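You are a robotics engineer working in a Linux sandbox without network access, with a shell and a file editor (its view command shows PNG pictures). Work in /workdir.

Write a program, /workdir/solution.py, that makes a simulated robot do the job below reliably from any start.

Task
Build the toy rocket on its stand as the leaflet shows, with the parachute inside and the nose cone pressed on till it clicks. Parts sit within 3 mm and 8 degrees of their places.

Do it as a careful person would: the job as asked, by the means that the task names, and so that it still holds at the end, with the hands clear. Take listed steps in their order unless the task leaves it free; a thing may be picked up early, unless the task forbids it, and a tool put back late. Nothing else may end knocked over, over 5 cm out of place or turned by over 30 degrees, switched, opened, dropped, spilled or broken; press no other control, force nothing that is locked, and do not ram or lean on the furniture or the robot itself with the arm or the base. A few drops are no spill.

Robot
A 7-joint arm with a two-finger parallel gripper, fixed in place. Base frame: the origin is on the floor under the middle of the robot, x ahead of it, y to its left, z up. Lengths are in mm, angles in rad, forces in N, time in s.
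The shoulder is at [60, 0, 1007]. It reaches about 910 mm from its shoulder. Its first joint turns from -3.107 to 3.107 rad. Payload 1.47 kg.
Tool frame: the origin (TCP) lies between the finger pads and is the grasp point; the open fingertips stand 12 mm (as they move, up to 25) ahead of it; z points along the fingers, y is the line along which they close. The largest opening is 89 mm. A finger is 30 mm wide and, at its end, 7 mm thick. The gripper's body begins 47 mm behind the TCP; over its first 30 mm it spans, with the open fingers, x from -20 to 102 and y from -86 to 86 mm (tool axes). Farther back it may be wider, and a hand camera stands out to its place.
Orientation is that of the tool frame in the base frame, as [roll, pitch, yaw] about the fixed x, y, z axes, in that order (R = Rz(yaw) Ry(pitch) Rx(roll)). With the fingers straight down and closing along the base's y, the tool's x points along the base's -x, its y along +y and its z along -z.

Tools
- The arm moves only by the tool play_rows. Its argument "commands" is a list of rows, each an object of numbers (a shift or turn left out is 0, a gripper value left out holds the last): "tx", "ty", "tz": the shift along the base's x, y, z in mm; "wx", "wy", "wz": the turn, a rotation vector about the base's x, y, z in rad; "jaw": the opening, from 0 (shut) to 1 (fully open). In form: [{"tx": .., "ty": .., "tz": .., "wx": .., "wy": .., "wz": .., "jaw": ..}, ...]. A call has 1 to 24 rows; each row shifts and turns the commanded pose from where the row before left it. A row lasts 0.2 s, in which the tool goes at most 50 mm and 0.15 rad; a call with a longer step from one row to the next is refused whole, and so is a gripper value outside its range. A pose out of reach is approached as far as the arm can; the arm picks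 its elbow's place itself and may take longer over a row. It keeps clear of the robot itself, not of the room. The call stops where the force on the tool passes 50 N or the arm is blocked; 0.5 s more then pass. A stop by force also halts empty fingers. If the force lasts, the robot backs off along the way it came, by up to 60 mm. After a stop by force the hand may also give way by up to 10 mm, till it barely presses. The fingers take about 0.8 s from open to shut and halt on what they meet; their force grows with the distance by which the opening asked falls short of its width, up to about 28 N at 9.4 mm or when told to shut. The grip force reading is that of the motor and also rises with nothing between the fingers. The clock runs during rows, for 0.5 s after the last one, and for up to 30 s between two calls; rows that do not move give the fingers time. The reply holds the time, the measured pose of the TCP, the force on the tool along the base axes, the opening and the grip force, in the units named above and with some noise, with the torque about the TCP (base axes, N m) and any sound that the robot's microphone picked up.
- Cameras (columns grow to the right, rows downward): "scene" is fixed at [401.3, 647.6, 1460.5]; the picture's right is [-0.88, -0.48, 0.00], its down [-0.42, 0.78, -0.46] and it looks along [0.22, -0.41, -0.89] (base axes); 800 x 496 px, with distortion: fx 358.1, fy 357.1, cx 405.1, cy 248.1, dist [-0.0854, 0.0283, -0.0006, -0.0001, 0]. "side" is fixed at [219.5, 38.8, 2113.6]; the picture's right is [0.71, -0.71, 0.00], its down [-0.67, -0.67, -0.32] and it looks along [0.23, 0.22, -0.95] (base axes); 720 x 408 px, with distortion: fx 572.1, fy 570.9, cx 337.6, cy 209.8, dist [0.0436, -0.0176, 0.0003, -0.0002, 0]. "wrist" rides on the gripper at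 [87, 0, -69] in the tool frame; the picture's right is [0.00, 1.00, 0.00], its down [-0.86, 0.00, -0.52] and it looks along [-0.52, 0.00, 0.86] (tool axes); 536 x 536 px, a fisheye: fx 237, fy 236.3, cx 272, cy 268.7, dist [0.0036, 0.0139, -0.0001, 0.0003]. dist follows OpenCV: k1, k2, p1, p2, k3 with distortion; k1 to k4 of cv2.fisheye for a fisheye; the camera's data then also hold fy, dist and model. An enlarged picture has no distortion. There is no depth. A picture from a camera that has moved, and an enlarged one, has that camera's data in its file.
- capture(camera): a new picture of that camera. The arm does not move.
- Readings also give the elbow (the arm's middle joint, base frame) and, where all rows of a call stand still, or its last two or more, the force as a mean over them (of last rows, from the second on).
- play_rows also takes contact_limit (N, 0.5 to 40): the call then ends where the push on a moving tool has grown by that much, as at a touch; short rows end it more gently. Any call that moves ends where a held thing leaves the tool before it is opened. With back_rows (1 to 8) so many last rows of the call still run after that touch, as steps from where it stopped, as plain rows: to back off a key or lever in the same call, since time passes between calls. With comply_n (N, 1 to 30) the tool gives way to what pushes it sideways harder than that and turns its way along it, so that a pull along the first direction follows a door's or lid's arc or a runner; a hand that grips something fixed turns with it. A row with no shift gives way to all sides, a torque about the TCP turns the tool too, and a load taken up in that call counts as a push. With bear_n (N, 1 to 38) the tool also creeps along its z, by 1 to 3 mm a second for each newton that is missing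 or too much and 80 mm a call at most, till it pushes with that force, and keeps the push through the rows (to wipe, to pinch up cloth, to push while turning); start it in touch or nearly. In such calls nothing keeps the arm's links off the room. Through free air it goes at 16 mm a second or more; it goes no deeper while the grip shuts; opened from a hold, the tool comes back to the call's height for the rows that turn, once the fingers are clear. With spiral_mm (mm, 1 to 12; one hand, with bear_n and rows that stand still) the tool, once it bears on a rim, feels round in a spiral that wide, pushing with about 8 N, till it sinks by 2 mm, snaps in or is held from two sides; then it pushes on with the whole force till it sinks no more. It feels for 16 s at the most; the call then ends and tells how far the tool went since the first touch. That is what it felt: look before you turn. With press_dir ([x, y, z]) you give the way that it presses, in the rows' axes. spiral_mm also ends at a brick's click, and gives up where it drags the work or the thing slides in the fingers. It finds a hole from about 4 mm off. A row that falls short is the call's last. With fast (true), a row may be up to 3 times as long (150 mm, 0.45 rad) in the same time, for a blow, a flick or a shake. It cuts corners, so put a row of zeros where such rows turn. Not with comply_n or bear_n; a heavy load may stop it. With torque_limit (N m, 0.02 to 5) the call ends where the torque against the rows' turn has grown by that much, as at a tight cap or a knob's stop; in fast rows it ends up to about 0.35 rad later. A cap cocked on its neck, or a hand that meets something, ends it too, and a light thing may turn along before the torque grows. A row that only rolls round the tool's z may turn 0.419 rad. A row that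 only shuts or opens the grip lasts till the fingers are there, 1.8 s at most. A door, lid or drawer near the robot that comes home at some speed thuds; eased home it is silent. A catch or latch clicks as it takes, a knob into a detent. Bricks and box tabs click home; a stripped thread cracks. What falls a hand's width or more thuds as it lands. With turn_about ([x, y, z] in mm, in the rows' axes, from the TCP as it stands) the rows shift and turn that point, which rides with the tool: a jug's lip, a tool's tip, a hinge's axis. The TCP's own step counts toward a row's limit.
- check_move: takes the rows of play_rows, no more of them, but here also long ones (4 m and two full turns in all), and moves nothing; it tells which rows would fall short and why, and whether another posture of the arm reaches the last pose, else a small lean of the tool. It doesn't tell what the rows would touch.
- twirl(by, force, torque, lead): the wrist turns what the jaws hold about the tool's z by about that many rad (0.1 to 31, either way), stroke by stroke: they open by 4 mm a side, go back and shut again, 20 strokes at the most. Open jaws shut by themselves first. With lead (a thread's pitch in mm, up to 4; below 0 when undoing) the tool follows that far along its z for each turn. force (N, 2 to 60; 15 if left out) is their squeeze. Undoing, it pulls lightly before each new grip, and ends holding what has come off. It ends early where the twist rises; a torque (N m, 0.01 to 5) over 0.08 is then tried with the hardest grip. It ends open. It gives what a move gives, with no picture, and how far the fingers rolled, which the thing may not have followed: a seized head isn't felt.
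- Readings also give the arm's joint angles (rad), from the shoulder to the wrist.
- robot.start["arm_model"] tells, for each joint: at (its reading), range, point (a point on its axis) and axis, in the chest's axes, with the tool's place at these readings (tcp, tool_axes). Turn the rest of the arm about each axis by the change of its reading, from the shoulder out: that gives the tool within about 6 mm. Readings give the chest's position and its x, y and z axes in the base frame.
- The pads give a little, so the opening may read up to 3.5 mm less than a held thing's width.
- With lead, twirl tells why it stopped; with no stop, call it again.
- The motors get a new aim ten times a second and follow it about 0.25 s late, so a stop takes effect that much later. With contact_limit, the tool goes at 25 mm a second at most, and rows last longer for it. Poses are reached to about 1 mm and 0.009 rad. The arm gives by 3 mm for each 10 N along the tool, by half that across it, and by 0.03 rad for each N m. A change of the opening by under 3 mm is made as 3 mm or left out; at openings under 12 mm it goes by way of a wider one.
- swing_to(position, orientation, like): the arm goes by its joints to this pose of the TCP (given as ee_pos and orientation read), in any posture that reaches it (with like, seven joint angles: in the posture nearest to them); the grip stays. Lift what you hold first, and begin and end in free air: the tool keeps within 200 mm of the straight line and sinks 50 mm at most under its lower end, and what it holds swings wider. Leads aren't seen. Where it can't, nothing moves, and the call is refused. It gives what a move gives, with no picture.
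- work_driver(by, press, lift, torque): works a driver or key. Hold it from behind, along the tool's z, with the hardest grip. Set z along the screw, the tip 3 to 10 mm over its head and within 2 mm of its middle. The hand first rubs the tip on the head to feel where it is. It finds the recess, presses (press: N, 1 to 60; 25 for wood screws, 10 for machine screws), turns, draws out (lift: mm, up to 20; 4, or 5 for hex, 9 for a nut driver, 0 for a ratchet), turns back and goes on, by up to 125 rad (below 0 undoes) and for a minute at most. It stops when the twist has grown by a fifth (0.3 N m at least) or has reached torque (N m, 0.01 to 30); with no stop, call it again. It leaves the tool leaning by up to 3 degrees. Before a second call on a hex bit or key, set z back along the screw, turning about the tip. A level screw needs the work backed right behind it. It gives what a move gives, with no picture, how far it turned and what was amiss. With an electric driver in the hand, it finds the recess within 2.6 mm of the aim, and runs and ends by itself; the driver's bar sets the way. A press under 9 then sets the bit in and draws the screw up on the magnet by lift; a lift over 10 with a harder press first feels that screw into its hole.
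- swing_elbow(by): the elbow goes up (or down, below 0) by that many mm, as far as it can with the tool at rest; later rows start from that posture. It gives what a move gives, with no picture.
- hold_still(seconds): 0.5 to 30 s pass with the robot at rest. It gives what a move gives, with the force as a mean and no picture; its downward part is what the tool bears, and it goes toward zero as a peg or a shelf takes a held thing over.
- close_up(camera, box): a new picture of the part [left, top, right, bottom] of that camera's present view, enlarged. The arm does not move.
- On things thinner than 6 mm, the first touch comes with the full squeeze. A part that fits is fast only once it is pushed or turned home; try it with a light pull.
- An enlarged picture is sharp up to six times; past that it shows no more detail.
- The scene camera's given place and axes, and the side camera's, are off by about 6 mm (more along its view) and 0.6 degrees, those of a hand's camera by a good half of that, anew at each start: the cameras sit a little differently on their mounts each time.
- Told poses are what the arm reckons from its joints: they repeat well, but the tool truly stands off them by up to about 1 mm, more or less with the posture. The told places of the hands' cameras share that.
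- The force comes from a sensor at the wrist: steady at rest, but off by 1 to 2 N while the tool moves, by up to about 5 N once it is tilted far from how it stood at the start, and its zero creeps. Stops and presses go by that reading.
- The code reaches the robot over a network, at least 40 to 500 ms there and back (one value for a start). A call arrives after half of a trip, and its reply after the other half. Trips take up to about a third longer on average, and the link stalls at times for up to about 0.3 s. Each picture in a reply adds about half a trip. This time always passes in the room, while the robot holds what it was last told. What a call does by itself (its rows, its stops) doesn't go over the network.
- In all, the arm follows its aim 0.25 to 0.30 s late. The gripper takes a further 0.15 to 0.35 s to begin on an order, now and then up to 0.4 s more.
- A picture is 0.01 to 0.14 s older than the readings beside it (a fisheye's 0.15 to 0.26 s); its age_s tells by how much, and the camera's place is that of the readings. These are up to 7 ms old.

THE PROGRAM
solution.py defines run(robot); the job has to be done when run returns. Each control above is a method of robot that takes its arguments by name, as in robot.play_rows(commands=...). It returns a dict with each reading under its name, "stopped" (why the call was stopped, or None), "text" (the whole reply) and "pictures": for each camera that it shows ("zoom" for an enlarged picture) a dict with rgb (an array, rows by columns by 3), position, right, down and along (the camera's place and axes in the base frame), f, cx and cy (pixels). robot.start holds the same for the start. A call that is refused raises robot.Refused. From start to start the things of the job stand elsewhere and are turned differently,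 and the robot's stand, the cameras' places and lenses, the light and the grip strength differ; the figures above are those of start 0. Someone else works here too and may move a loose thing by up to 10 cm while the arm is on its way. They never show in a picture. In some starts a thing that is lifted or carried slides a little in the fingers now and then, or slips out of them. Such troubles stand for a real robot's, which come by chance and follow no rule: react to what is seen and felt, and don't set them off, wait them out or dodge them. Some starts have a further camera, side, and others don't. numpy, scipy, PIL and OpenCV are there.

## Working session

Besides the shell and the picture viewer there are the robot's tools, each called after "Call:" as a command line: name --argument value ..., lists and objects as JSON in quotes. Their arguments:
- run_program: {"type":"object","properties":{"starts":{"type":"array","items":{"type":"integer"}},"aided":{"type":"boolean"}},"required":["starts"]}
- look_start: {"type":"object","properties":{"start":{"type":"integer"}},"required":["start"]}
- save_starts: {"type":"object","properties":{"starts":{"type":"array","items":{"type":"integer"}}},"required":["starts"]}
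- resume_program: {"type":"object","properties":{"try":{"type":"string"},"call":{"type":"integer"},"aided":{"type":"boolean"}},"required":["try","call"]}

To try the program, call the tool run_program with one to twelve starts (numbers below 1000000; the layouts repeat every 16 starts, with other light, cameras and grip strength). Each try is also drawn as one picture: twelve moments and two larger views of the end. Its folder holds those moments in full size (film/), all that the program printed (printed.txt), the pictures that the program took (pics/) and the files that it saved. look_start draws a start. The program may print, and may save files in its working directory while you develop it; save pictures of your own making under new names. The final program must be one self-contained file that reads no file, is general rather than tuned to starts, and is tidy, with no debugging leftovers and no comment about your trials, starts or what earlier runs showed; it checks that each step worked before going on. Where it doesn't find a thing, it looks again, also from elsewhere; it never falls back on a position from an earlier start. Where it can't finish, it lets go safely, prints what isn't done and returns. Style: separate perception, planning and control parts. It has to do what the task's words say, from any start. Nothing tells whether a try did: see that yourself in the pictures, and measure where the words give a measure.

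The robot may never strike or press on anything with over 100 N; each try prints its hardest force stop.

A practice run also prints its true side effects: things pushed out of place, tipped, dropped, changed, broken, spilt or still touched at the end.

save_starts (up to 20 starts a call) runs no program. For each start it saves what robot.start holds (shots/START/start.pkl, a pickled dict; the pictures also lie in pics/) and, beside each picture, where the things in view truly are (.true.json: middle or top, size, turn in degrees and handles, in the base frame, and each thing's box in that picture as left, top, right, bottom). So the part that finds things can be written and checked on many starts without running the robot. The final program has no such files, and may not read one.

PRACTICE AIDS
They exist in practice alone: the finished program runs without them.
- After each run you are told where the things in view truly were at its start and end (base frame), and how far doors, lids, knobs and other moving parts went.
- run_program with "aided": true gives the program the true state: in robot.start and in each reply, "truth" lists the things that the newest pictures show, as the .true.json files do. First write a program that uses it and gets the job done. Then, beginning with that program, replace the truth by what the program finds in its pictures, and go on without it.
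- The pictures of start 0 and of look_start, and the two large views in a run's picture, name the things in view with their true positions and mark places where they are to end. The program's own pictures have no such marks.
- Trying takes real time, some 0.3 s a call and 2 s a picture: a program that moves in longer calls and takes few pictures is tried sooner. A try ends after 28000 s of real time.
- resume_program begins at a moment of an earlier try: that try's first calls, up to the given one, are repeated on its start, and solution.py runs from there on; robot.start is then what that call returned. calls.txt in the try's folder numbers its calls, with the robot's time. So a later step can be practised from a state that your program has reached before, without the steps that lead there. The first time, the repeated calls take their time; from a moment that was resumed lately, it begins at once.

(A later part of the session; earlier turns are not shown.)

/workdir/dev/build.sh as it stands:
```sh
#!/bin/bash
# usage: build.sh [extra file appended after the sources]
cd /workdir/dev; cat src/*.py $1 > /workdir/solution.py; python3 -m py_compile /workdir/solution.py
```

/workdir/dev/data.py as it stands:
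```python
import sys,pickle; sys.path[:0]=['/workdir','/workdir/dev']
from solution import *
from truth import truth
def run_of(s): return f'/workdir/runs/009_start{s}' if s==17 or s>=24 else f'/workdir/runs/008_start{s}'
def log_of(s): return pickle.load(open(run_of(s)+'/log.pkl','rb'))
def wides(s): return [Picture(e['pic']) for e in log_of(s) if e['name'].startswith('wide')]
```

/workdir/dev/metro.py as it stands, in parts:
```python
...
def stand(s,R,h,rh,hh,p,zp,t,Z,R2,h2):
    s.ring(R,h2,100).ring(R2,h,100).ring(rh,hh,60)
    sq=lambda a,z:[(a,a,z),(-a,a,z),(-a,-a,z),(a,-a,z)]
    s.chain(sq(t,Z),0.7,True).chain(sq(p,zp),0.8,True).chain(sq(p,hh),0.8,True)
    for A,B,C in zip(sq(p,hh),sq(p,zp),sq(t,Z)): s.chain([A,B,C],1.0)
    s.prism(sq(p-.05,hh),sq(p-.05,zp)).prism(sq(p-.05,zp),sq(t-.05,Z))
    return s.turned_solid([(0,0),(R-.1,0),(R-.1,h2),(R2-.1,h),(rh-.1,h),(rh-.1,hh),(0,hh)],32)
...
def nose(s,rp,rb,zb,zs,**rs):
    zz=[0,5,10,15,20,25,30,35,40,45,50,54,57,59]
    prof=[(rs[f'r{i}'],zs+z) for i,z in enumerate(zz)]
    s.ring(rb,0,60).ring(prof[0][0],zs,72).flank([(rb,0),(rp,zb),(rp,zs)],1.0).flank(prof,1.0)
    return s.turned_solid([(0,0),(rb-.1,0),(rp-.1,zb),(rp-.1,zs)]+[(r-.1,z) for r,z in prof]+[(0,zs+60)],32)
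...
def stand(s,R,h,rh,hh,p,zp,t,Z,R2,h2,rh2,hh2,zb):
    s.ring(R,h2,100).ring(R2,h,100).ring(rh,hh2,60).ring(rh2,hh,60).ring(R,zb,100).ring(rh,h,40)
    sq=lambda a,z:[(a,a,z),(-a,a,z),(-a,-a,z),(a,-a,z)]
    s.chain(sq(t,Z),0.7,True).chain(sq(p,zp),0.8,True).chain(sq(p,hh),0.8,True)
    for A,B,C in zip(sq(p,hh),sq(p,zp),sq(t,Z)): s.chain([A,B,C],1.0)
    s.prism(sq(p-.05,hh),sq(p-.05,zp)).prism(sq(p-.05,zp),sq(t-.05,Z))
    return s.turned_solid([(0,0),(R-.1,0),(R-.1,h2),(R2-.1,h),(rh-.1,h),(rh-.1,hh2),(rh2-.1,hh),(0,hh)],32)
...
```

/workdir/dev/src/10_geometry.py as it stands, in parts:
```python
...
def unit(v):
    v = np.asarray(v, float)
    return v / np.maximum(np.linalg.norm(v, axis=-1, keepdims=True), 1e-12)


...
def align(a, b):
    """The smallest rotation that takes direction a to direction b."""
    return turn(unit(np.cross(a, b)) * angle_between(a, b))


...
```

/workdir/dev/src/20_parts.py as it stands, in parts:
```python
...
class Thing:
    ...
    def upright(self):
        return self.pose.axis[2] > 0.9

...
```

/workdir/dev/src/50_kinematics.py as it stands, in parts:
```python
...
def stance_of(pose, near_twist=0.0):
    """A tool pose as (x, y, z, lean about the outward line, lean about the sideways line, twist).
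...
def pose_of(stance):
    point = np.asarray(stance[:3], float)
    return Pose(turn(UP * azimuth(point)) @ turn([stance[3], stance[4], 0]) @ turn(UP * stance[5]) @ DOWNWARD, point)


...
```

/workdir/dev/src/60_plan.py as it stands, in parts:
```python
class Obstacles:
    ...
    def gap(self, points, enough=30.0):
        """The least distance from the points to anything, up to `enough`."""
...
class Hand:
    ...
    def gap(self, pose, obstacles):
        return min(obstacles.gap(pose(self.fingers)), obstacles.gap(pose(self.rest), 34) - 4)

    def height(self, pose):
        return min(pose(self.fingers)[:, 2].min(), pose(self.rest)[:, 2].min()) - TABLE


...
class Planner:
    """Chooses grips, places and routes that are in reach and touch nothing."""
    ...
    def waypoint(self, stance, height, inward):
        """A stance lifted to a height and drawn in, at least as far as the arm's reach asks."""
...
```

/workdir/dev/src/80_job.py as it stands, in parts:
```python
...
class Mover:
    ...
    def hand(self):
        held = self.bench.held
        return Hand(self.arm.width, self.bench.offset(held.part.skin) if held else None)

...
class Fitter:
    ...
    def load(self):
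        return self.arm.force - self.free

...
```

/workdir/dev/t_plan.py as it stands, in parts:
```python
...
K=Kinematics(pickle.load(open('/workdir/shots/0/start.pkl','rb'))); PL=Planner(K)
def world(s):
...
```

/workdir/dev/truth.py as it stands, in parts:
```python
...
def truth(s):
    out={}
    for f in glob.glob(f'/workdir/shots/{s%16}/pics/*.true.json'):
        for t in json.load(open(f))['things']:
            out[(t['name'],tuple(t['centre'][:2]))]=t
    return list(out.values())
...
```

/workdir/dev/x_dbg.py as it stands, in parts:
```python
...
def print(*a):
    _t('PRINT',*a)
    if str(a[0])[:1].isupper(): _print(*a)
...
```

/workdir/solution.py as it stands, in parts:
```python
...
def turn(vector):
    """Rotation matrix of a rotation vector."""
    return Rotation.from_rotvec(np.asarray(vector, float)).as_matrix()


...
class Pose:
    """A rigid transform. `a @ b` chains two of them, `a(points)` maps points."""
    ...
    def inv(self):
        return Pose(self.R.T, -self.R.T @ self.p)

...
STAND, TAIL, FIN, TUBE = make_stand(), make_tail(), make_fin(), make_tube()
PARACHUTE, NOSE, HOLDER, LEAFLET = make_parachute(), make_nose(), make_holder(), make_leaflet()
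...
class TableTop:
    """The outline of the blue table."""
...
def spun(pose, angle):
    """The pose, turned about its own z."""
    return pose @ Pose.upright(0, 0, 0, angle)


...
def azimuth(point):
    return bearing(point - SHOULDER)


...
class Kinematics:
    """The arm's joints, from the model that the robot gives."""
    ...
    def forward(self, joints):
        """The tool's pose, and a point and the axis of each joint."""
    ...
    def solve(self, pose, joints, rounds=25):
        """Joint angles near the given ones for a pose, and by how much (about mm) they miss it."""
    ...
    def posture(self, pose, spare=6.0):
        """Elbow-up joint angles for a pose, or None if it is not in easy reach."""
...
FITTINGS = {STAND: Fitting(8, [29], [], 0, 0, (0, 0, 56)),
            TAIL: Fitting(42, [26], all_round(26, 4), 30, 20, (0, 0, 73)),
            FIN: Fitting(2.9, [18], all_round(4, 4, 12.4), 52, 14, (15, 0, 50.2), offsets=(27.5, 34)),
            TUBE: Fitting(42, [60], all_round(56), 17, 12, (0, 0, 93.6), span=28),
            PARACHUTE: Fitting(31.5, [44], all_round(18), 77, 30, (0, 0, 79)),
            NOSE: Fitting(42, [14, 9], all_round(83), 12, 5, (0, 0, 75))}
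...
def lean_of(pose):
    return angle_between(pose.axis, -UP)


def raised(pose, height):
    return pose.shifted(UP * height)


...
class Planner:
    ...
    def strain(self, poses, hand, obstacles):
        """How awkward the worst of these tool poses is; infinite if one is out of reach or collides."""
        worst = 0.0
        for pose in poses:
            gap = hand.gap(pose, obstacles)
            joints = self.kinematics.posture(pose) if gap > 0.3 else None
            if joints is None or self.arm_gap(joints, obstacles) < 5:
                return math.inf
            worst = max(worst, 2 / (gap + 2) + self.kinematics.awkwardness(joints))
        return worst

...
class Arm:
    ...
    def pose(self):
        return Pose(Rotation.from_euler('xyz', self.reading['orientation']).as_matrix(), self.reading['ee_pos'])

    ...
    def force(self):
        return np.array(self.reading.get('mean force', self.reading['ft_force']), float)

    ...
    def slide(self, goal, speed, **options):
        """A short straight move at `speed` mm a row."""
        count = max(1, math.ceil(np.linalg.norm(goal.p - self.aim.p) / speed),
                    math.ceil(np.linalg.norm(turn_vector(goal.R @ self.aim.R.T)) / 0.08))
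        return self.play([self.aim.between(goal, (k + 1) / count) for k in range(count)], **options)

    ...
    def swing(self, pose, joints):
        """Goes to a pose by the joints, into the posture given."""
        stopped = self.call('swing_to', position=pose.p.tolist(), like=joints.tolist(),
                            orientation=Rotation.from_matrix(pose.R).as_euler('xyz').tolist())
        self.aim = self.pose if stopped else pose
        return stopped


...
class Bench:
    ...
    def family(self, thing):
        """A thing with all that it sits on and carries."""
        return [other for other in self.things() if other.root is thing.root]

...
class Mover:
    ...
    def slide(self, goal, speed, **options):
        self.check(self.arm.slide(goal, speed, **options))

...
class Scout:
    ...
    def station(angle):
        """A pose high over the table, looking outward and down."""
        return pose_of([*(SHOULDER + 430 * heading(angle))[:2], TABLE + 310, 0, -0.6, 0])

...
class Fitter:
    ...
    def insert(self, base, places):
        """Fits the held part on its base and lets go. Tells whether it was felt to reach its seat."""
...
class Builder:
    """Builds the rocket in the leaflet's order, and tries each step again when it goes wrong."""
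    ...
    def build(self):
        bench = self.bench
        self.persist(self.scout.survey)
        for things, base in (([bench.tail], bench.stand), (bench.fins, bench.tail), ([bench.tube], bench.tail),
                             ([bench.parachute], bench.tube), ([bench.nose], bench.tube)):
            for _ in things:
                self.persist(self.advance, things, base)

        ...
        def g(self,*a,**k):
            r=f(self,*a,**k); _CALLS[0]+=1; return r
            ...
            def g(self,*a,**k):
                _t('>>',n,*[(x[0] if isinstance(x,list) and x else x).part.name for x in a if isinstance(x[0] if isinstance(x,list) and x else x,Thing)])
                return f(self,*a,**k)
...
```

View /workdir/view/m.png

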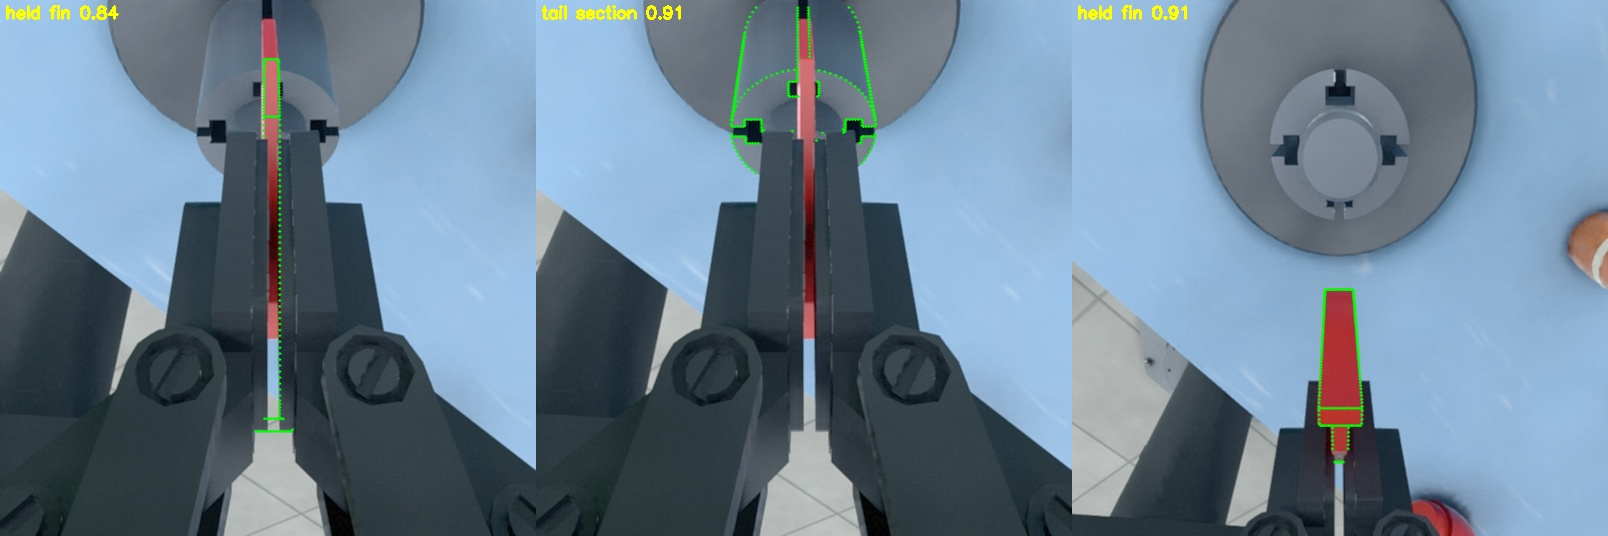

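```bash
cd /workdir/dev; f=../runs/019_start3/trace.txt; grep -n 'Trying\|held o\|fit o.* tail' $f | head -30 | cut -c1-170; awk '/inside/{n++} n>0 && n<=34 && /inside/' $f | sed 's/PRINT *inside//' | paste - - | cut -c1-150
```

```text
32:  fit o008 tail section share 0.97 at [245.2, 431.2, 741.1] yaw 24.5 axis [-0.001, -0.002, 1.0] moved [0.4, 0.2, 1.1]
38:  fit o009 tail section share 0.93 at [245.1, 430.9, 741.1] yaw 24.6 axis [-0.001, 0.001, 1.0] moved [-0.1, -0.3, 0.1]
48:  held o010 tail section share 0.97 slid [0.12, -0.14, 0.3] turn [-0.003, 0.001, -0.002]
97:  held o016 fin share 0.85 slid [-0.15, 0.17, -0.6] turn [0.0, 0.003, -0.0]
98:  fit o017 tail section share 0.97 at [473.0, 423.8, 767.2] yaw 47.5 axis [-0.001, -0.001, 1.0] moved [0.4, 0.0, 0.0]
163:PRINT Trying again: the fin did not go into its slot
168:  held o018 fin share 0.89 slid [-0.02, 0.02, -0.04] turn [0.0, -0.0, 0.0]
169:  fit o019 tail section share 0.94 at [473.0, 423.8, 767.2] yaw 47.9 axis [-0.001, -0.001, 1.0] moved [-0.0, 0.0, -0.0]
236:PRINT Trying again: the fin did not go into its slot
241:  held o020 fin share 0.89 slid [0.02, 0.01, -0.06] turn [0.001, 0.001, 0.0]
242:  fit o021 tail section share 0.94 at [472.9, 423.7, 767.3] yaw 48.0 axis [0.0, -0.001, 1.0] moved [-0.1, -0.2, 0.1]
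306:PRINT Trying again: the fin did not go into its slot
311:  held o022 fin share 0.84 slid [0.04, 0.01, -0.02] turn [0.001, -0.001, 0.0]
312:  fit o023 tail section share 0.95 at [473.2, 423.7, 767.2] yaw 47.7 axis [0.0, -0.001, 1.0] moved [0.4, 0.0, -0.1]
376:PRINT Trying again: the fin did not go into its slot
381:  held o024 fin share 0.89 slid [0.01, 0.01, -0.06] turn [-0.0, -0.001, 0.001]
382:  fit o025 tail section share 0.92 at [473.0, 423.8, 767.2] yaw 47.6 axis [0.0, -0.001, 1.0] moved [-0.2, 0.1, -0.0]
446:PRINT Trying again: the fin did not go into its slot
451:  held o026 fin share 0.88 slid [0.07, 0.02, -0.02] turn [0.0, -0.002, 0.0]
452:  fit o027 tail section share 0.95 at [473.1, 423.9, 767.1] yaw 48.2 axis [0.0, -0.002, 1.0] moved [0.0, 0.1, -0.1]
516:PRINT Trying again: the fin did not go into its slot
521:  held o028 fin share 0.88 slid [0.03, -0.0, 0.03] turn [0.0, -0.003, 0.001]
522:  fit o029 tail section share 0.93 at [473.0, 423.8, 767.0] yaw 48.6 axis [0.0, -0.001, 1.0] moved [-0.1, -0.1, -0.0]
607:  held o034 fin share 0.95 slid [0.11, -0.01, -0.1] turn [0.001, 0.007, -0.0]
608:  fit o035 tail section share 0.99 at [472.7, 423.9, 767.0] yaw 48.8 axis [-0.0, -0.002, 1.0] moved [-0.3, 0.1, -0.0]
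665:  held o040 fin share 0.78 slid [0.14, -0.05, 0.28] turn [-0.002, 0.002, 0.001]
666:  fit o041 tail section share 0.99 at [472.4, 423.7, 767.4] yaw 48.2 axis [0.0, 0.0, 1.0] moved [-0.3, -0.2, 0.3]
719:  held o046 fin share 0.70 slid [0.06, -0.05, 0.14] turn [-0.002, 0.015, 0.001]
720:  fit o047 tail section share 0.97 at [472.5, 424.0, 767.6] yaw 47.8 axis [0.001, -0.001, 1.0] moved [0.1, 0.3, 0.2]
770:  held o052 body tube share 0.99 slid [0.23, -0.12, 0.56] turn [-0.004, -0.0, -0.0]
 -3.7 [ 0.31 -0.18] [0. 0. 0.]	 -0.5 [ 0.23 -0.24] [-0.  -0.1 -0.1]
 0.9 [ 0.37 -0.25] [ 0.2 -0.   1.1]	 0.9 [ 0.43 -0.26] [-0.2 -0.1  3.2]
 0.9 [ 0.45 -0.12] [-0.  -0.8  3.4]	 0.9 [0.46 0.02] [ 0.  -0.9  3.3]
 1.0 [0.28 0.95] [ 0.3 -1.   3.3]	 1.0 [0.22 1.02] [ 0.3 -0.9  3.3]
 0.9 [0.7  2.48] [-0.1 -1.   3.4]	 0.9 [0.83 2.34] [-0.3 -0.3  3.4]
 0.9 [0.48 2.29] [ 0.7 -0.2  3.3]	 0.9 [0.81 1.99] [-0.3  0.5  3.4]
 1.0 [0.6 1.8] [0.3 0.9 3.3]	 1.0 [0.6 1.8] [0.3 0.8 3.2]
 0.8 [0.62 0.6 ] [0.4 0.8 3.1]	 0.8 [0.54 0.53] [0.4 0.8 3.1]
 1.0 [ 0.42 -0.67] [0.3 0.9 3.1]	 1.0 [ 0.35 -0.73] [0.3 0.9 3. ]
 0.9 [ 0.73 -1.45] [0.  0.8 3.1]	 0.9 [ 0.99 -1.67] [-0.3  0.8  3.4]
 0.9 [ 0.77 -2.08] [0.4 0.9 3.2]	 0.9 [ 0.7  -2.15] [0.4 0.8 3.2]
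 0.9 [ 0.76 -2.1 ] [-0.2  0.2  3.3]	 0.9 [ 0.76 -2.1 ] [-0.2  0.2  3.3]
 0.9 [ 0.82 -1.76] [ 0.  -0.4  3.3]	 0.9 [ 0.83 -1.48] [ 0.1 -0.6  3.2]
 0.9 [ 0.83 -1.48] [ 0.1 -0.7  3.2]	 1.0 [ 0.84 -0.78] [ 0.3 -1.   3.1]
 1.1 [ 0.77 -0.62] [ 0.2 -1.   3. ]	 0.9 [1.   0.63] [-0.1 -1.1  3.3]
 -3.4 [0.3  0.37] [0. 0. 0.]	 -0.1 [0.3  0.37] [ 0.  -0.1  0.1]
 0.8 [0.16 0.52] [ 0.1 -0.   0.1]	 0.8 [0.45 0.51] [0.4 0.  1.7]
```

```bash
cd /workdir/dev; f=../runs/019_start3/trace.txt; n=$(grep -n 'advance nose' $f | head -1 | cut -d: -f1); sed -n "$n,\$p" $f | head -42 | cut -c1-190; cat truth.py | head -20; python3 truth.py | cut -c1-220
```

```text
>> advance nose cone body tube
>> fetch nose cone body tube
>> inspect nose cone
>> travel
#446 t611 play_rows 1 [0.0, 0.0, 0.0]  [1.0] -> [475.0, 425.6, 987.5] F [-0.9, 0.6, -0.1] w 88.8 q [0.8, 0.4, 0.0, 1.4, -0.0, 1.3, -0.0] | 
#447 t613 swing_to 0 [0.0, 0.0, 0.0]   -> [314.5, 270.4, 890.1] F [-0.9, 0.6, -0.1] w 88.8 q [0.8, -0.4, -0.0, 2.8, 0.0, 0.5, -0.0] | 
  view o061 fin h 0.91/1.0 stand 0.83/0.5 nose  0.88/1.0
  fit o062 nose cone share 0.93 at [354.2, 314.8, 765.1] yaw -135.2 axis [0.68, 0.713, -0.17] moved [0.2, 0.5, 0.1]
>> pick nose cone
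>> travel
#450 t617 play_rows 1 [0.0, 0.0, 0.0]  [0.7207207207207208] -> [314.8, 270.7, 890.3] F [-0.9, 0.6, -0.0] w 63.6 q [0.8, -0.4, -0.0, 2.8, 0.0, 0.5, -0.0] | 
#451 t619 play_rows 7 [59.3, 65.0, -74.2]   -> [373.8, 335.5, 815.4] F [-0.8, 0.7, -0.0] w 63.6 q [0.8, 0.2, 0.0, 2.3, 0.0, 0.6, 0.0] | 
  fit o063 nose cone share 0.94 at [353.3, 314.3, 766.0] yaw -135.1 axis [0.681, 0.711, -0.177] moved [-0.9, -0.6, 0.9]
#453 t620 play_rows 1 [-0.6, -0.3, 0.7]   -> [374.0, 335.7, 816.3] F [-0.9, 0.5, -0.1] w 63.6 q [0.8, 0.2, 0.0, 2.3, -0.0, 0.6, 0.0] | 
#454 t623 play_rows 10 [0.9, 0.9, -42.2] {'contact_limit': 6}  -> [374.3, 336.4, 773.8] F [-0.8, 0.6, 0.1] w 63.6 q [0.8, 0.3, 0.0, 2.3, -0.0, 0.5, 0.0] | 
#455 t625 play_rows 1 [0.0, 0.0, 0.0]  [0.0] -> [374.3, 336.4, 774.0] F [-0.8, 0.6, 0.2] w 41.5 q [0.8, 0.3, 0.0, 2.3, -0.0, 0.5, 0.0] | 
#456 t626 play_rows 5 [-0.0, 0.0, 20.0]   -> [374.1, 336.3, 794.2] F [-0.9, 0.7, -0.3] w 41.5 q [0.8, 0.2, 0.0, 2.3, -0.0, 0.6, 0.0] | 
>> insert body tube
>> travel
PRINT Trying again: there is no free way
>> advance nose cone body tube
>> insert body tube
>> travel
PRINT Trying again: there is no free way
>> advance nose cone body tube
>> insert body tube
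>> travel
PRINT Trying again: there is no free way
>> advance nose cone body tube
>> insert body tube
>> travel
PRINT Trying again: there is no free way
>> advance nose cone body tube
>> insert body tube
>> travel
PRINT Trying again: there is no free way
>> advance nose cone body tube
>> insert body tube
>> travel
PRINT Trying again: there is no free way
>> advance nose cone body tube
>> insert body tube
import json,glob,numpy as np
def truth(s):
    out={}
    for f in glob.glob(f'/workdir/shots/{s%16}/pics/*.true.json'):
        for t in json.load(open(f))['things']:
            out[(t['name'],tuple(t['centre'][:2]))]=t
    return list(out.values())
if __name__=='__main__':
    import pickle
    for s in range(16):
        st=pickle.load(open(f'/workdir/shots/{s}/start.pkl','rb'))
        T=truth(s); o=[]
        fins=[t for t in T if t['name']=='rocket fin']
        for t in T:
            if t['name']=='rocket fin': continue
            x,y=t['centre'][:2]
            o.append(f"{t['name'][:6] if t['name']!='rocket stand' else 'stand'}({np.hypot(x-60,y):.0f}@{np.degrees(np.arctan2(y,x-60)):.0f},y{t['yaw']:.0f})")
        c=np.mean([t['centre'][:2] for t in fins],0)
        print(s,' '.join(sorted(o)),f"fins{len(fins)}({np.hypot(c[0]-60,c[1]):.0f}@{np.degrees(np.arctan2(c[1],c[0]-60)):.0f},y{fins[0]['yaw']:.0f})", 'ee',st['ee_pos'],np.round(st['joint angles'],1), 'chest',st['chest position'])
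0 body t(619@54,y139) nose c(417@53,y-97) rolled(629@64,y167) stand(775@61,y8) tail s(443@33,y-119) fins4(621@16,y-47) ee [122.7, 402.5, 989.0] [ 1.4 -0.2  0.   2.2  0.   1.2 -1.7] chest [-0.0, -0.1, 1007.0]
1 body t(637@64,y151) fin ho(546@14,y-49) nose c(554@70,y-64) rolled(458@69,y74) stand(489@42,y-51) tail s(481@56,y64) fins4(547@14,y-49) ee [487.8, -22.5, 1078.6] [ 1.5 -0.7 -1.1  1.9 -0.6  1.6 -2.7] chest [-0.1, -0.1, 
2 body t(592@63,y-157) nose c(406@67,y-51) rolled(519@63,y-3) stand(488@38,y43) tail s(318@52,y65) fins4(648@21,y-17) ee [276.8, 345.5, 1024.0] [ 1.  -0.2 -0.   2.1 -0.   1.3 -2.1] chest [-0.0, 0.0, 1007.1]
3 body t(609@63,y72) nose c(467@47,y-12) rolled(587@26,y-138) stand(591@46,y48) tail s(469@67,y-156) fins4(505@10,y-50) ee [240.5, 345.7, 981.8] [ 1.1 -0.3  0.   2.3  0.   1.1 -2.1] chest [0.0, 0.2, 1007.0]
4 body t(534@-18,y9) leafle(763@-9,y-90) nose c(551@-4,y84) rolled(466@3,y-4) stand(386@-30,y-71) tail s(305@-10,y-68) fins4(655@-49,y-56) ee [488.0, 69.4, 1018.4] [ 1.6 -0.6 -1.2  2.  -0.6  1.4 -2.5] chest [-0.1, 0.1, 1
5 body t(579@53,y100) fin ho(507@4,y-25) nose c(402@41,y131) rolled(653@23,y134) stand(530@39,y-142) tail s(685@62,y114) fins4(509@4,y-25) ee [436.6, 73.8, 1045.7] [ 1.5 -0.7 -1.   2.1 -0.6  1.5 -2.4] chest [0.1, 0.1, 10
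6 body t(357@35,y96) fin ho(668@6,y-11) nose c(603@55,y-36) rolled(562@43,y97) stand(534@27,y148) tail s(419@12,y-137) fins4(669@6,y-11) ee [439.9, -151.7, 988.3] [-0.8 -0.2  0.4  2.2  0.1  1.2  2.7] chest [0.0, 0.2, 100
7 body t(534@40,y5) fin ho(640@-3,y-44) nose c(681@30,y42) rolled(385@34,y-100) stand(552@17,y-86) tail s(484@1,y71) fins4(640@-3,y-44) ee [463.4, 95.5, 1017.1] [ 1.6 -0.6 -1.1  2.1 -0.6  1.4 -2.4] chest [-0.1, -0.1, 100
8 body t(621@37,y175) nose c(410@38,y-44) rolled(472@57,y-139) stand(634@21,y-50) tail s(505@13,y66) fins4(628@-3,y-65) ee [432.3, 176.6, 1054.9] [ 1.5 -0.4 -0.9  2.  -0.3  1.4 -2.4] chest [0.1, 0.0, 1006.8]
9 body t(529@56,y-126) nose c(578@39,y-85) rolled(702@52,y12) stand(584@23,y-166) tail s(450@56,y8) fins4(711@2,y-60) ee [392.1, 362.2, 1076.9] [ 0.8  0.   0.   1.7  0.   1.4 -2.3] chest [-0.0, -0.1, 1007.0]
10 body t(628@66,y-154) fin ho(693@27,y-62) nose c(657@39,y161) rolled(580@22,y100) stand(539@50,y-115) tail s(501@66,y-151) fins4(694@26,y-62) ee [454.2, 252.1, 980.1] [ 0.6 -0.   0.   2.   0.   1.1 -2.6] chest [-0.2, -
11 body t(558@35,y118) nose c(560@45,y172) rolled(318@52,y16) stand(415@31,y-36) tail s(469@55,y163) fins4(574@5,y-38) ee [253.7, 252.9, 983.0] [ 0.9 -0.5  0.   2.5  0.   1.2 -2.2] chest [-0.1, 0.2, 1007.0]
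12 body t(399@27,y-30) fin ho(494@-35,y-82) nose c(354@-1,y-85) rolled(262@4,y-21) stand(485@-11,y4) tail s(374@40,y-15) fins4(495@-35,y-82) ee [392.2, -245.8, 1066.3] [-0.7 -0.2  0.   2.   0.   1.4  2.5] chest [-0.1, 0.
13 body t(548@26,y-1) nose c(697@32,y-83) rolled(494@53,y-137) stand(601@45,y-36) tail s(499@14,y-52) fins4(692@7,y-7) ee [257.1, 287.4, 995.2] [ 1.  -0.4  0.   2.4  0.   1.2 -2.2] chest [0.0, -0.0, 1007.0]
14 body t(442@74,y-148) nose c(492@51,y-155) rolled(678@39,y168) stand(649@54,y-30) tail s(574@30,y172) fins4(657@18,y-53) ee [260.4, 364.0, 998.8] [ 1.1 -0.2 -0.   2.2  0.   1.2 -2.1] chest [-0.0, 0.1, 1007.1]
15 body t(534@64,y110) nose c(606@35,y-22) rolled(532@42,y-117) stand(470@20,y-123) tail s(390@45,y177) fins4(699@1,y-45) ee [333.2, 350.1, 998.0] [ 0.9 -0.1  0.   2.1  0.   1.2 -2.2] chest [0.1, 0.1, 1006.9]
```

```bash
cd /workdir/dev; f=../runs/019_start3/trace.txt; grep -n 'search\|locate\|fit o.*nose' $f | cut -c1-170; grep -n 'view' $f | grep -o 'view o[0-9]*\|nose  [-0-9./]*' | tr '\n' ' '; python3 - <<'E'
from truth import truth
for s in range(16):
    print(s,[(t['name'][:4],round(t['centre'][2]),) for t in truth(s) if t['name'][:4] in('nose','roll','body','tail')])
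print(truth(3)[0])
E
```

```text
14:  search fin holder 0.89U[556.0, 90.0] 0.49U[534.0, 117.0] 0.46U[586.0, 55.0]
15:  search stand 0.93U[475.0, 421.0] 0.35U[480.0, 392.0] 0.18U[225.0, 448.0]
16:  search nose cone 0.87L[380.0, 340.0] 0.59U[369.0, 330.0] 0.31U[245.0, 431.0]
17:  search parachute 0.63U[592.0, 254.0] 0.45L[605.0, 250.0] 0.32U[245.0, 430.0]
18:  search tail section 0.84U[245.0, 431.0] 0.59L[245.0, 431.0] 0.33U[337.0, 566.0]
19:  search body tube 0.58U[339.0, 543.0] 0.42L[331.0, 563.0] 0.29L[345.0, 522.0]
830:  fit o062 nose cone share 0.93 at [354.2, 314.8, 765.1] yaw -135.2 axis [0.68, 0.713, -0.17] moved [0.2, 0.5, 0.1]
835:  fit o063 nose cone share 0.94 at [353.3, 314.3, 766.0] yaw -135.1 axis [0.681, 0.711, -0.177] moved [-0.9, -0.6, 0.9]
view o001 view o002 view o003 view o004 view o005 nose  0.86/1.0 view o007 nose  0.82/1.0 view o013 nose  0.80/1.0 view o031 nose  0.78/1.0 view o037 nose  0.77/1.0 view o043 nose  0.80/1.0 view o049 nose  0.65/0.2 view o055 nose  0.82/0.7 view o061 nose  0.88/1.0 0 [('tail', 776), ('body', 787), ('roll', 771), ('nose', 759)]
1 [('tail', 776), ('body', 787), ('roll', 771), ('nose', 759)]
2 [('tail', 776), ('body', 787), ('roll', 771), ('nose', 759)]
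3 [('tail', 776), ('body', 787), ('roll', 771), ('nose', 759)]
4 [('tail', 776), ('body', 787), ('roll', 771), ('nose', 760)]
5 [('tail', 776), ('body', 787), ('roll', 771), ('nose', 759)]
6 [('tail', 776), ('body', 787), ('roll', 771), ('nose', 760)]
7 [('tail', 776), ('body', 787), ('roll', 771), ('nose', 759)]
8 [('tail', 776), ('body', 787), ('roll', 771), ('nose', 759)]
9 [('tail', 776), ('body', 787), ('roll', 771), ('nose', 759)]
10 [('tail', 776), ('body', 787), ('roll', 771), ('nose', 759)]
11 [('tail', 776), ('body', 787), ('roll', 771), ('nose', 759)]
12 [('tail', 776), ('body', 787), ('roll', 771), ('nose', 759)]
13 [('tail', 776), ('body', 787), ('roll', 771), ('nose', 760)]
14 [('tail', 776), ('body', 787), ('roll', 771), ('nose', 759)]
15 [('tail', 776), ('body', 787), ('roll', 771), ('nose', 760)]
{'name': 'rocket stand', 'centre': [473.0, 423.0, 768.0], 'size': [120.0, 120.0, 56.0], 'yaw': 48.0, 'tilt': 0, 'foot_top_z': [740.0, 796.0], 'box': [291, 314, 377, 401]}
```

```bash
cd /workdir/dev; cat t_plan.py | head -40; python3 - <<'E'
from truth import truth
import pickle
for t in truth(1): print(t)
st=pickle.load(open('/workdir/shots/1/start.pkl','rb')); print(st['arm_model']['range'])
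E
```

```text
from t_find import *
import time
K=Kinematics(pickle.load(open('/workdir/shots/0/start.pkl','rb'))); PL=Planner(K)
def world(s):
    V=views_of(s); T=truth(s); table=TableTop(V)
    W={}; W[LEAFLET]=Thing(LEAFLET,find_leaflet(V,table)[0],10); things=[W[LEAFLET]]
    for part in (HOLDER,STAND,NOSE,PARACHUTE,TAIL,TUBE):
        th=Thing(part,Evidence(part,V,things).search(table)[0][1],1.0); things.append(th); W[part]=th
        tr=[x for x in T if x['name']==NAMES[part]]
        if part is HOLDER:
            F=[x for x in T if x['name']=='rocket fin']; y=np.radians(F[0]['yaw'])
            th.pose=Pose.upright(*np.mean([x['centre'][:2] for x in F],0),740,y)@Pose(None,(-2,0,0))
            W[FIN]=[Thing(FIN,th.pose@p,1.0) for p in FIN_PLACES]; things+=W[FIN]
        if part in (STAND,TAIL): th.pose=spun(th.pose,np.radians(tr[0]['yaw']))
    return W,things,table
if __name__=='__main__':
  for s in map(int,sys.argv[1:]):
    W,things,table=world(s); o=[]
    if radius(W[STAND].pose.p)>660: W[STAND].pose=Pose.upright(250,560,740,0.14)
    free=list(FITTINGS[FIN].places)
    for th,base in [(W[TAIL],W[STAND])]+[(f,W[TAIL]) for f in sorted(W[FIN],key=lambda f:-radius(f.centre))]+[(W[TUBE],W[TAIL]),(W[PARACHUTE],W[TUBE]),(W[NOSE],W[TUBE])]:
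        t=time.time(); places=free if th.part is FIN else FITTINGS[th.part].places
        rest=[x for x in things if x is not th]
        rate=lambda g:(PL.placing(th.part,g,base,places,rest) or [math.inf])[0]
        g=PL.picking(th,things,rate)
        if g is None: o.append(th.part.name[:4]+' FAIL'); continue
        a=th.pose@g.open; g=g.shut
        c,place,short=PL.placing(th.part,g,base,places,rest)
        b=base.pose@place@g
        hand=Hand(FITTINGS[th.part].thickness,g.inv()(th.part.skin))
        r=PL.route(K.posture(raised(a,30)),stance_of(raised(a,30)),PL.hover(b,place,base),hand,Obstacles(rest))
        side=('T' if g.R[0,0]<0 else 't') if th.part is FIN else ''
        o.append(f"{th.part.name[:4]}{side} {np.degrees(lean_of(a)):.0f}/{np.degrees(lean_of(b)):.0f} tw{stance_of(a)[5]:.1f}/{stance_of(b)[5]:.1f} s{short:.0f} r{r and len(r)} {time.time()-t:.1f}s")
        th.pose=base.pose@place; th.base=base
        if th.part is FIN: free.remove(place)
    print(s,' | '.join(o))
{'name': 'rocket stand', 'centre': [426.0, 325.0, 768.0], 'size': [120.0, 120.0, 56.0], 'yaw': -51.0, 'tilt': 0, 'foot_top_z': [740.0, 796.0], 'box': [508, 319, 567, 369]}
{'name': 'tail section', 'centre': [332.0, 397.0, 776.0], 'size': [41.0, 41.0, 73.0], 'yaw': 64.0, 'tilt': 0, 'foot_top_z': [740.0, 813.0], 'box': [512, 363, 543, 400]}
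{'name': 'rocket fin', 'centre': [538.0, 145.0, 778.0], 'size': [48.0, 8.0, 51.0], 'yaw': -49.0, 'tilt': 0, 'foot_top_z': [752.0, 803.0], 'box': [579, 284, 589, 301]}
{'name': 'rocket fin', 'centre': [587.0, 187.0, 778.0], 'size': [48.0, 8.0, 51.0], 'yaw': -49.0, 'tilt': 0, 'foot_top_z': [752.0, 803.0], 'box': [554, 272, 564, 290]}
{'name': 'rocket fin', 'centre': [594.0, 82.0, 778.0], 'size': [48.0, 8.0, 51.0], 'yaw': -49.0, 'tilt': 0, 'foot_top_z': [752.0, 803.0], 'box': [588, 266, 598, 284]}
{'name': 'rocket fin', 'centre': [642.0, 124.0, 778.0], 'size': [48.0, 8.0, 51.0], 'yaw': -49.0, 'tilt': 0, 'foot_top_z': [752.0, 803.0], 'box': [565, 257, 573, 274]}
{'name': 'body tube', 'centre': [342.0, 571.0, 787.0], 'size': [42.0, 42.0, 95.0], 'yaw': 151.0, 'tilt': 0, 'foot_top_z': [740.0, 835.0], 'box': [422, 358, 449, 408]}
{'name': 'rolled parachute', 'centre': [226.0, 427.0, 771.0], 'size': [32.0, 32.0, 62.0], 'yaw': 74.0, 'tilt': 0, 'foot_top_z': [740.0, 802.0], 'box': [523, 425, 554, 461]}
{'name': 'nose cone', 'centre': [245.0, 522.0, 759.0], 'size': [42.0, 42.0, 74.0], 'yaw': -64.0, 'tilt': 100, 'foot_top_z': [728.0, 791.0], 'box': [463, 421, 493, 473]}
{'name': 'fin holder', 'centre': [589.0, 136.0, 752.0], 'size': [170.0, 120.0, 24.0], 'yaw': -49.0, 'tilt': 0, 'foot_top_z': [740.0, 764.0], 'box': [541, 259, 606, 314]}
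[[-3.05433, 3.05433], [-2.02458, 2.05949], [-3.05433, 3.05433], [-0.05236, 3.15905], [-3.05433, 3.05433], [-1.65806, 3.10669], [-3.05433, 3.05433]]
```

```bash
cd /workdir/dev; head -12 t_find.py; cat > mkworld.py <<'E'
from t_plan import *
out={}
for s in range(16):
    W,things,table=world(s)
    out[s]=dict(table=table.corners,things=[(t.part.name,t.pose.R,t.pose.p) for t in things])
pickle.dump(out,open('worlds.pkl','wb'))
E
bash build.sh x_none.py; time python3 mkworld.py 2>&1 | tail -3
cat > dry.py <<'E'
"""kinematic dry run of the whole job: dry.py STARTS... (perception and touch are faked)"""
import sys,pickle,time,traceback
sys.path.insert(0,'/workdir')
import solution as S
from solution import *
WORLDS=pickle.load(open('/workdir/dev/worlds.pkl','rb'))
class Fake:
    class Refused(Exception): pass
    def __init__(s,n):
        s.start=pickle.load(open(f'/workdir/shots/{n%16}/start.pkl','rb')); s.K=Kinematics(s.start)
        s.q=np.array(s.start['joint angles']); s.pose=s.K.forward(s.q)[0]; s.w=88.8; s.n=0; s.thick=0; s.log=[]
        s.pose=Pose(Rotation.from_euler('xyz',s.start['orientation']).as_matrix(),s.start['ee_pos'])
    def reply(s,text='snap'):
        s.n+=1
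        return {'ee_pos':s.pose.p.tolist(),'orientation':Rotation.from_matrix(s.pose.R).as_euler('xyz').tolist(),'joint angles':s.q.tolist(),'width':s.w,'ft_force':[0,0,0],'text':text,'stopped':None}
    def play_rows(s,commands,**k):
        for r in commands:
            s.pose=Pose(turn([r.get(a,0) for a in('wx','wy','wz')])@s.pose.R,s.pose.p+[r.get(a,0) for a in('tx','ty','tz')])
            if 'jaw' in r: s.w=r['jaw']*88.8 or s.thick
            s.q,m=s.K.solve(s.pose,s.q)
            if m>4: s.log.append('REACH'); return s.reply('out of reach')
        return s.reply()
    def swing_to(s,position,orientation,like):
        s.pose=Pose(Rotation.from_euler('xyz',orientation).as_matrix(),position); s.q=np.array(like); return s.reply()
    def hold_still(s,seconds): return s.reply()
def setup(n,change=None):
    robot=Fake(n); B=Builder(robot); b=B.bench; W=WORLDS[n%16]
    def survey():
        b.table=TableTop.__new__(TableTop); b.table.corners=W['table']; fins=iter(b.fins)
        for name,R,p in W['things']:
            t=next(fins) if name=='fin' else [t for t in vars(b).values() if isinstance(t,Thing) and t.part.name==name][0]
            t.pose,t.slack=Pose(R,p),(10 if name=='leaflet' else 8)
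            if name=='fin': t.base=b.holder
        if change: change(B)
        mid=azimuth(np.r_[W['table'].mean(0),0]); B.scout.stations=[B.scout.station(mid+k) for k in(.45,0,-.45)]
        st=B.scout.stations[2]; B.arm.swing(st,robot.K.posture(st))
    B.scout.survey=survey
    def measure(t,*a,**k):
        for o in b.family(t): o.slack=1.0
        return True
    B.scout.measure=measure; B.scout.review=lambda:[]; B.scout.check_grip=lambda *a:None
    B.scout.sight=lambda base,place:(base.pose@place if b.held.part.period else spun(base.pose@place,((base.pose@place).inv()@B.arm.pose@b.offset).yaw))@b.offset.inv()
    B.scout.height_over_seat=lambda t:t.pose.p[2]-(t.base.pose@t.place).p[2] if t.part is not PARACHUTE else 0
    B.fitter.thread_fin=lambda *a:None
    def lower(point,floor,*a,**k):
        B.mover.slide(raised(B.arm.aim,floor-B.arm.pose(point)[2]),6); return 0
    B.fitter.lower=lower
    pick=B.fitter.pick
    def pick2(t,g):
        robot.thick=g.width if hasattr(g,'width') else FITTINGS[t.part].thickness; a=t.pose@g.open
        robot.log.append(f"{t.part.name[:4]}{('b' if g.shut.R[0,0]<0 else 'T') if t.part is FIN else ''} {np.degrees(lean_of(a)):.0f}/{np.degrees(lean_of(g.shut)):.0f}"); return pick(t,g)
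    B.fitter.pick=pick2
    push=B.fitter.push_home
    def push2(t,m): robot.log.append('push'); return push(t,m)
    B.fitter.push_home=push2
    S.print=lambda *a:robot.log.append('{'+' '.join(map(str,a))+'}') if str(a[0])[0].isupper() else None
    return robot,B
def go(n,change=None):
    robot,B=setup(n,change); t=time.time()
    try: B.build()
    except Trouble as e: robot.log.append('FAIL')
    except Exception: robot.log.append(traceback.format_exc())
    log=[x for k,x in enumerate(robot.log) if k==0 or x!=robot.log[k-1] or x[0]!='{']
    print(n,' '.join(log),f'| {robot.n} calls {time.time()-t:.0f}s',flush=True); return B
if __name__=='__main__':
    for n in map(int,sys.argv[1:]): go(n)
E
(python3 dry.py 0 1 2 3 4 5 6 7 > /tmp/a.txt 2>&1 &  python3 dry.py 8 9 10 11 12 13 14 15 > /tmp/b.txt 2>&1; wait); cat /tmp/a.txt /tmp/b.txt | cut -c1-330
```

```text
from data import *
import time
NAMES={STAND:'rocket stand',TAIL:'tail section',TUBE:'body tube',PARACHUTE:'rolled parachute',NOSE:'nose cone',HOLDER:'fin holder',LEAFLET:'leaflet'}
def views_of(s):
    L=log_of(s); F=[e for e in L if e['name'].startswith('finger')][:2]
    m,_=fit_mount([Picture(e['pic']) for e in F],F[0]['width'])
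    V=[]
    for e in L:
        if e['name'].startswith('wide'):
            tool=Picture(e['pic']).pose@CAMERA_MOUNT.inv()
            f,r=hand_solids(88.8)
            V.append(Overview(Picture(e['pic'],tool@m),[x.at(tool) for x in f+r[:5]]))
    def log_of(s): return pickle.load(open(run_of(s)+'/log.pkl','rb'))
                                      ~~~~^^^^^^^^^^^^^^^^^^^^^^^^^^^
FileNotFoundError: [Errno 2] No such file or directory: '/workdir/runs/008_start0/log.pkl'
Traceback (most recent call last):
  File "/workdir/dev/dry.py", line 6, in <module>
    WORLDS=pickle.load(open('/workdir/dev/worlds.pkl','rb'))
                       ~~~~^^^^^^^^^^^^^^^^^^^^^^^^^^^^^^^^
FileNotFoundError: [Errno 2] No such file or directory: '/workdir/dev/worlds.pkl'
Traceback (most recent call last):
  File "/workdir/dev/dry.py", line 6, in <module>
    WORLDS=pickle.load(open('/workdir/dev/worlds.pkl','rb'))
                       ~~~~^^^^^^^^^^^^^^^^^^^^^^^^^^^^^^^^
FileNotFoundError: [Errno 2] No such file or directory: '/workdir/dev/worlds.pkl'
real	0m0.519s
user	0m0.542s
sys	0m0.080s
```

```bash
cd /workdir/dev; cat data.py; ls ../runs/*/log.pkl | sed 's/..\/runs\///; s/\/log.pkl//' | tr '\n' ' '
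```

```text
import sys,pickle; sys.path[:0]=['/workdir','/workdir/dev']
from solution import *
from truth import truth
def run_of(s): return f'/workdir/runs/009_start{s}' if s==17 or s>=24 else f'/workdir/runs/008_start{s}'
def log_of(s): return pickle.load(open(run_of(s)+'/log.pkl','rb'))
def wides(s): return [Picture(e['pic']) for e in log_of(s) if e['name'].startswith('wide')]
005_start0 006_start3 007_start0 008_start16 008_start17 008_start18 008_start19 008_start20 008_start21 008_start22 008_start23 009_start17 009_start24 009_start25 009_start26 009_start27 009_start28 009_start29 009_start30 009_start31 
```

```bash
cd /workdir/dev; sed -i 's/W,things,table=world(s)/W,things,table=world(s+16)/' mkworld.py; python3 mkworld.py 2>&1 | tail -3; cat > dryall.sh <<'E'
cd /workdir/dev
(python3 ${1:-dry.py} 0 1 2 3 4 5 6 7 > /tmp/a.txt 2>&1 &  python3 ${1:-dry.py} 8 9 10 11 12 13 14 15 > /tmp/b.txt 2>&1; wait); cat /tmp/a.txt /tmp/b.txt | cut -c1-${W:-330}
E
bash dryall.sh
```

```text
0 stan 24/24 tail 0/0 finT 0/0 finb 0/0 finT 0/0 finT 0/0 body 0/0 para 0/0 nose 27/72 | 157 calls 11s
1 tail 0/0 finT 0/0 finb 0/0 finT 0/0 finT 0/0 body 0/0 para 0/0 nose 33/66 | 142 calls 14s
2 tail 6/6 finT 6/6 finb 0/0 finT 0/0 finT 0/0 body 0/0 para 0/0 nose 33/66 | 140 calls 13s
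3 tail 0/0 finT 0/0 finb 0/0 finT 0/0 finT 0/0 body 0/0 para 0/0 nose 3/102 | 138 calls 10s
4 tail 6/6 finT 6/6 finT 6/6 finT 0/0 finT 0/0 body 0/0 para 0/0 nose 21/78 | 140 calls 11s
5 tail 0/0 finT 0/0 finT 0/0 finb 0/0 finT 0/0 body 0/0 para 0/0 nose 21/78 | 139 calls 9s
6 tail 0/0 finT 6/6 finT 6/6 finT 0/0 finT 0/0 body 0/0 para 0/0 nose 15/84 | 140 calls 11s
7 tail 0/0 finT 6/6 finT 0/0 finb 0/0 finT 0/0 body 0/0 para 0/0 nose 3/102 | 140 calls 8s
8 tail 0/0 finT 0/0 finb 0/0 finT 0/0 finT 0/0 body 0/0 para 0/0 nose 27/72 | 137 calls 9s
9 tail 6/6 finT 24/24 push {Trying again: there is no way to push on the fin} push {Trying again: there is no way to push on the fin} push {Trying again: there is no way to push on the fin} push {Trying again: there is no way to push on the fin} push {Trying again: there is no way to push on the fin} push {Trying again: there is
10 tail 0/0 finT 7/6 finb 2/0 finT 0/0 finb 0/0 body 0/0 para 0/0 nose 27/72 | 142 calls 12s
11 tail 0/0 finT 0/0 finT 0/0 finb 0/0 finT 0/0 body 0/0 para 0/0 nose 33/66 | 137 calls 13s
12 tail 0/0 finT 0/0 finT 0/0 finb 0/0 finT 0/0 body 0/0 para 12/12 nose 9/90 {Trying again: there is no free way} FAIL | 128 calls 20s
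13 tail 0/0 finT 12/12 push {Trying again: there is no way to push on the fin} push {Trying again: there is no way to push on the fin} push {Trying again: there is no way to push on the fin} push {Trying again: there is no way to push on the fin} push {Trying again: there is no way to push on the fin} push {Trying again: there i
14 tail 0/0 finT 6/6 finb 0/0 finT 0/0 finT 0/0 body 0/0 para 0/0 nose 21/78 | 141 calls 13s
15 tail 0/0 finT 18/18 push {Trying again: there is no way to push on the fin} push {Trying again: there is no way to push on the fin} push {Trying again: there is no way to push on the fin} push {Trying again: there is no way to push on the fin} push {Trying again: there is no way to push on the fin} push {Trying again: there i
```

```bash
cd /workdir/dev; cat > /tmp/d1.py <<'E'
import sys; sys.path.insert(0,'/workdir/dev')
from dry import *
route=Planner.route; last={}
def r2(self,*a):
    r=route(self,*a)
    if r is None: last['a']=a
    return r
Planner.route=r2
B=go(12); joints,start,goal,hand,obs,head,bj=last['a']; K=B.planner.kinematics
np.set_printoptions(precision=2,suppress=True)
print('start',start,joints,'goal',stance_of(goal),K.posture(goal),hand.gap(goal,obs),hand.gap(pose_of(start),obs))
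for h in (900,950,1000,1050,1100):
    w=B.planner.waypoint(stance_of(goal),h,0); w0=B.planner.waypoint(start,h,0); print(h,w0,K.posture(pose_of(w0)),w,K.posture(pose_of(w)))
E
python3 /tmp/d1.py
```

```text
12 tail 0/0 finT 0/0 finT 0/0 finb 0/0 finT 0/0 body 0/0 para 12/12 nose 9/90 {Trying again: there is no free way} FAIL | 128 calls 20s
start [414.55  -2.19 789.33   0.08   0.13  -0.56] [-0.07  0.05  0.03  2.55  0.12  0.68  0.43] goal [ 542.96 -103.59  963.3    -1.34   -0.81   -1.03] [ 0.21  0.28  0.11  2.29 -1.6   1.58  2.57] -5.000000000000007 12.57545409998552
900 [414.55  -2.19 900.     0.08   0.13  -0.56] [-0.03 -0.2  -0.02  2.43  0.08  1.04  0.47] [ 542.96 -103.59  963.3    -1.34   -0.81   -1.03] [ 0.21  0.28  0.11  2.29 -1.6   1.58  2.57]
950 [414.55  -2.19 950.     0.08   0.13  -0.56] [-0.03 -0.26 -0.02  2.34  0.07  1.19  0.48] [ 542.96 -103.59  963.3    -1.34   -0.81   -1.03] [ 0.21  0.28  0.11  2.29 -1.6   1.58  2.57]
1000 [ 414.55   -2.19 1000.      0.08    0.13   -0.56] [-0.03 -0.3  -0.02  2.23  0.07  1.34  0.49] [ 542.96 -103.59 1000.     -1.34   -0.81   -1.03] [ 0.17  0.19  0.14  2.3  -1.6   1.58  2.49]
1050 [ 414.55   -2.19 1050.      0.08    0.13   -0.56] [-0.03 -0.31 -0.02  2.1   0.07  1.48  0.5 ] [ 542.96 -103.59 1050.     -1.34   -0.81   -1.03] [ 0.13  0.08  0.18  2.29 -1.59  1.57  2.37]
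1100 [ 414.55   -2.19 1100.      0.08    0.13   -0.56] [-0.03 -0.3  -0.02  1.95  0.07  1.63  0.51] [ 542.96 -103.59 1100.     -1.34   -0.81   -1.03] [ 0.09 -0.02  0.22  2.26 -1.58  1.55  2.25]
```

```bash
cd /workdir/dev; python3 - <<'E'
import re
s=open('dry.py').read()
s=s.replace("""    B.scout.height_over_seat=lambda t:t.pose.p[2]-(t.base.pose@t.place).p[2] if t.part is not PARACHUTE else 0
""","""    def height(t):
        if t.part is PARACHUTE: t.pose=t.base.pose@t.place
        return t.pose.p[2]-(t.base.pose@t.place).p[2]
    B.scout.height_over_seat=height
""")
open('dry.py','w').write(s)
E
cat > /tmp/d1.py <<'E'
import sys; sys.path.insert(0,'/workdir/dev')
from dry import *
route=Planner.route; last={}
def r2(self,*a):
    r=route(self,*a)
    if r is None: last['a']=a
    return r
Planner.route=r2
def ch(B):
    b=B.bench; R=align(b.nose.pose.axis,unit([0.681,0.711,-0.177]))@b.nose.pose.R; b.nose.pose=Pose(R,(353.3,314.3,766)); b.stand.pose=Pose.upright(473,423.8,741,np.radians(48))
B=go(3,ch); joints,start,goal,hand,obs,head,bj=last['a']; K=B.planner.kinematics
np.set_printoptions(precision=2,suppress=True)
print('start',start,joints,'goal',stance_of(goal),K.posture(goal),hand.gap(goal,obs),hand.gap(pose_of(start),obs))
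for h in (820,850,900,950,1000,1050,1100):
  for i in (0,120):
    w=B.planner.waypoint(stance_of(goal),h,i); w0=B.planner.waypoint(start,h,i); print(h,w0[:3],hand.gap(pose_of(w0),obs),w[:3],hand.gap(pose_of(w),obs))
E
python3 /tmp/d1.py
```

```text
3 tail 0/0 finT 0/0 finb 0/0 finT 0/0 finT 0/0 body 0/0 para 0/0 nose 8/108 | 138 calls 10sTraceback (most recent call last):
  File "/tmp/d1.py", line 11, in <module>
    B=go(3,ch); joints,start,goal,hand,obs,head,bj=last['a']; K=B.planner.kinematics
                                                   ~~~~^^^^^
KeyError: 'a'
```

```bash
cd /workdir/runs; sed -n 1,4p 019_start4/calls.txt | cut -c1-200; python3 - <<'E'
import re,ast,numpy as np
L=open('/workdir/runs/019_start4/calls.txt').read().split('\n')
T={}
for l in L:
    m=re.match(r'\s*(\d+)\D+?([\d.]+)',l)
    if m: T[int(m[1])]=float(m[2])
prev=None;o=[]
for l in open('/workdir/runs/019_start4/trace.txt'):
    m=re.match(r'#(\d+) t(\d+) (\S+).*-> (\[.*?\]).* q (\[.*?\])',l)
    if m:
        p,q=np.array(ast.literal_eval(m[4])),np.array(ast.literal_eval(m[5])); k=int(m[1])
        if m[3]=='swing_to' and prev: o.append((round(np.linalg.norm(p-prev[0])),round(abs(q-prev[1]).max(),1),round(T.get(k,0)-T.get(k-1,0),1)))
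        prev=p,q
print(sorted((int(a),float(b),c) for a,b,c in o))
E
```

```text
1 1.2 s play_rows
2 4.9 s swing_to
3 5.0 s close_up
4 5.1 s close_up
[(11, 2.5, 3.7), (56, 2.4, 3.5), (83, 0.7, 1.8), (100, 0.6, 1.7), (103, 2.3, 3.4), (119, 1.1, 2.0), (136, 0.3, 2.0), (140, 0.4, 1.7), (145, 1.0, 1.9), (146, 1.0, 2.0), (190, 0.8, 1.9), (191, 0.4, 1.5), (193, 0.5, 1.5), (193, 0.6, 1.5), (215, 0.7, 1.8), (216, 0.5, 1.6), (229, 0.5, 1.5), (229, 2.2, 3.4), (238, 0.4, 4.1), (241, 0.9, 1.8), (256, 0.5, 1.5), (273, 2.9, 4.6), (278, 2.0, 3.1), (324, 2.5, 3.6), (329, 1.5, 2.5), (373, 1.4, 2.5)]
```

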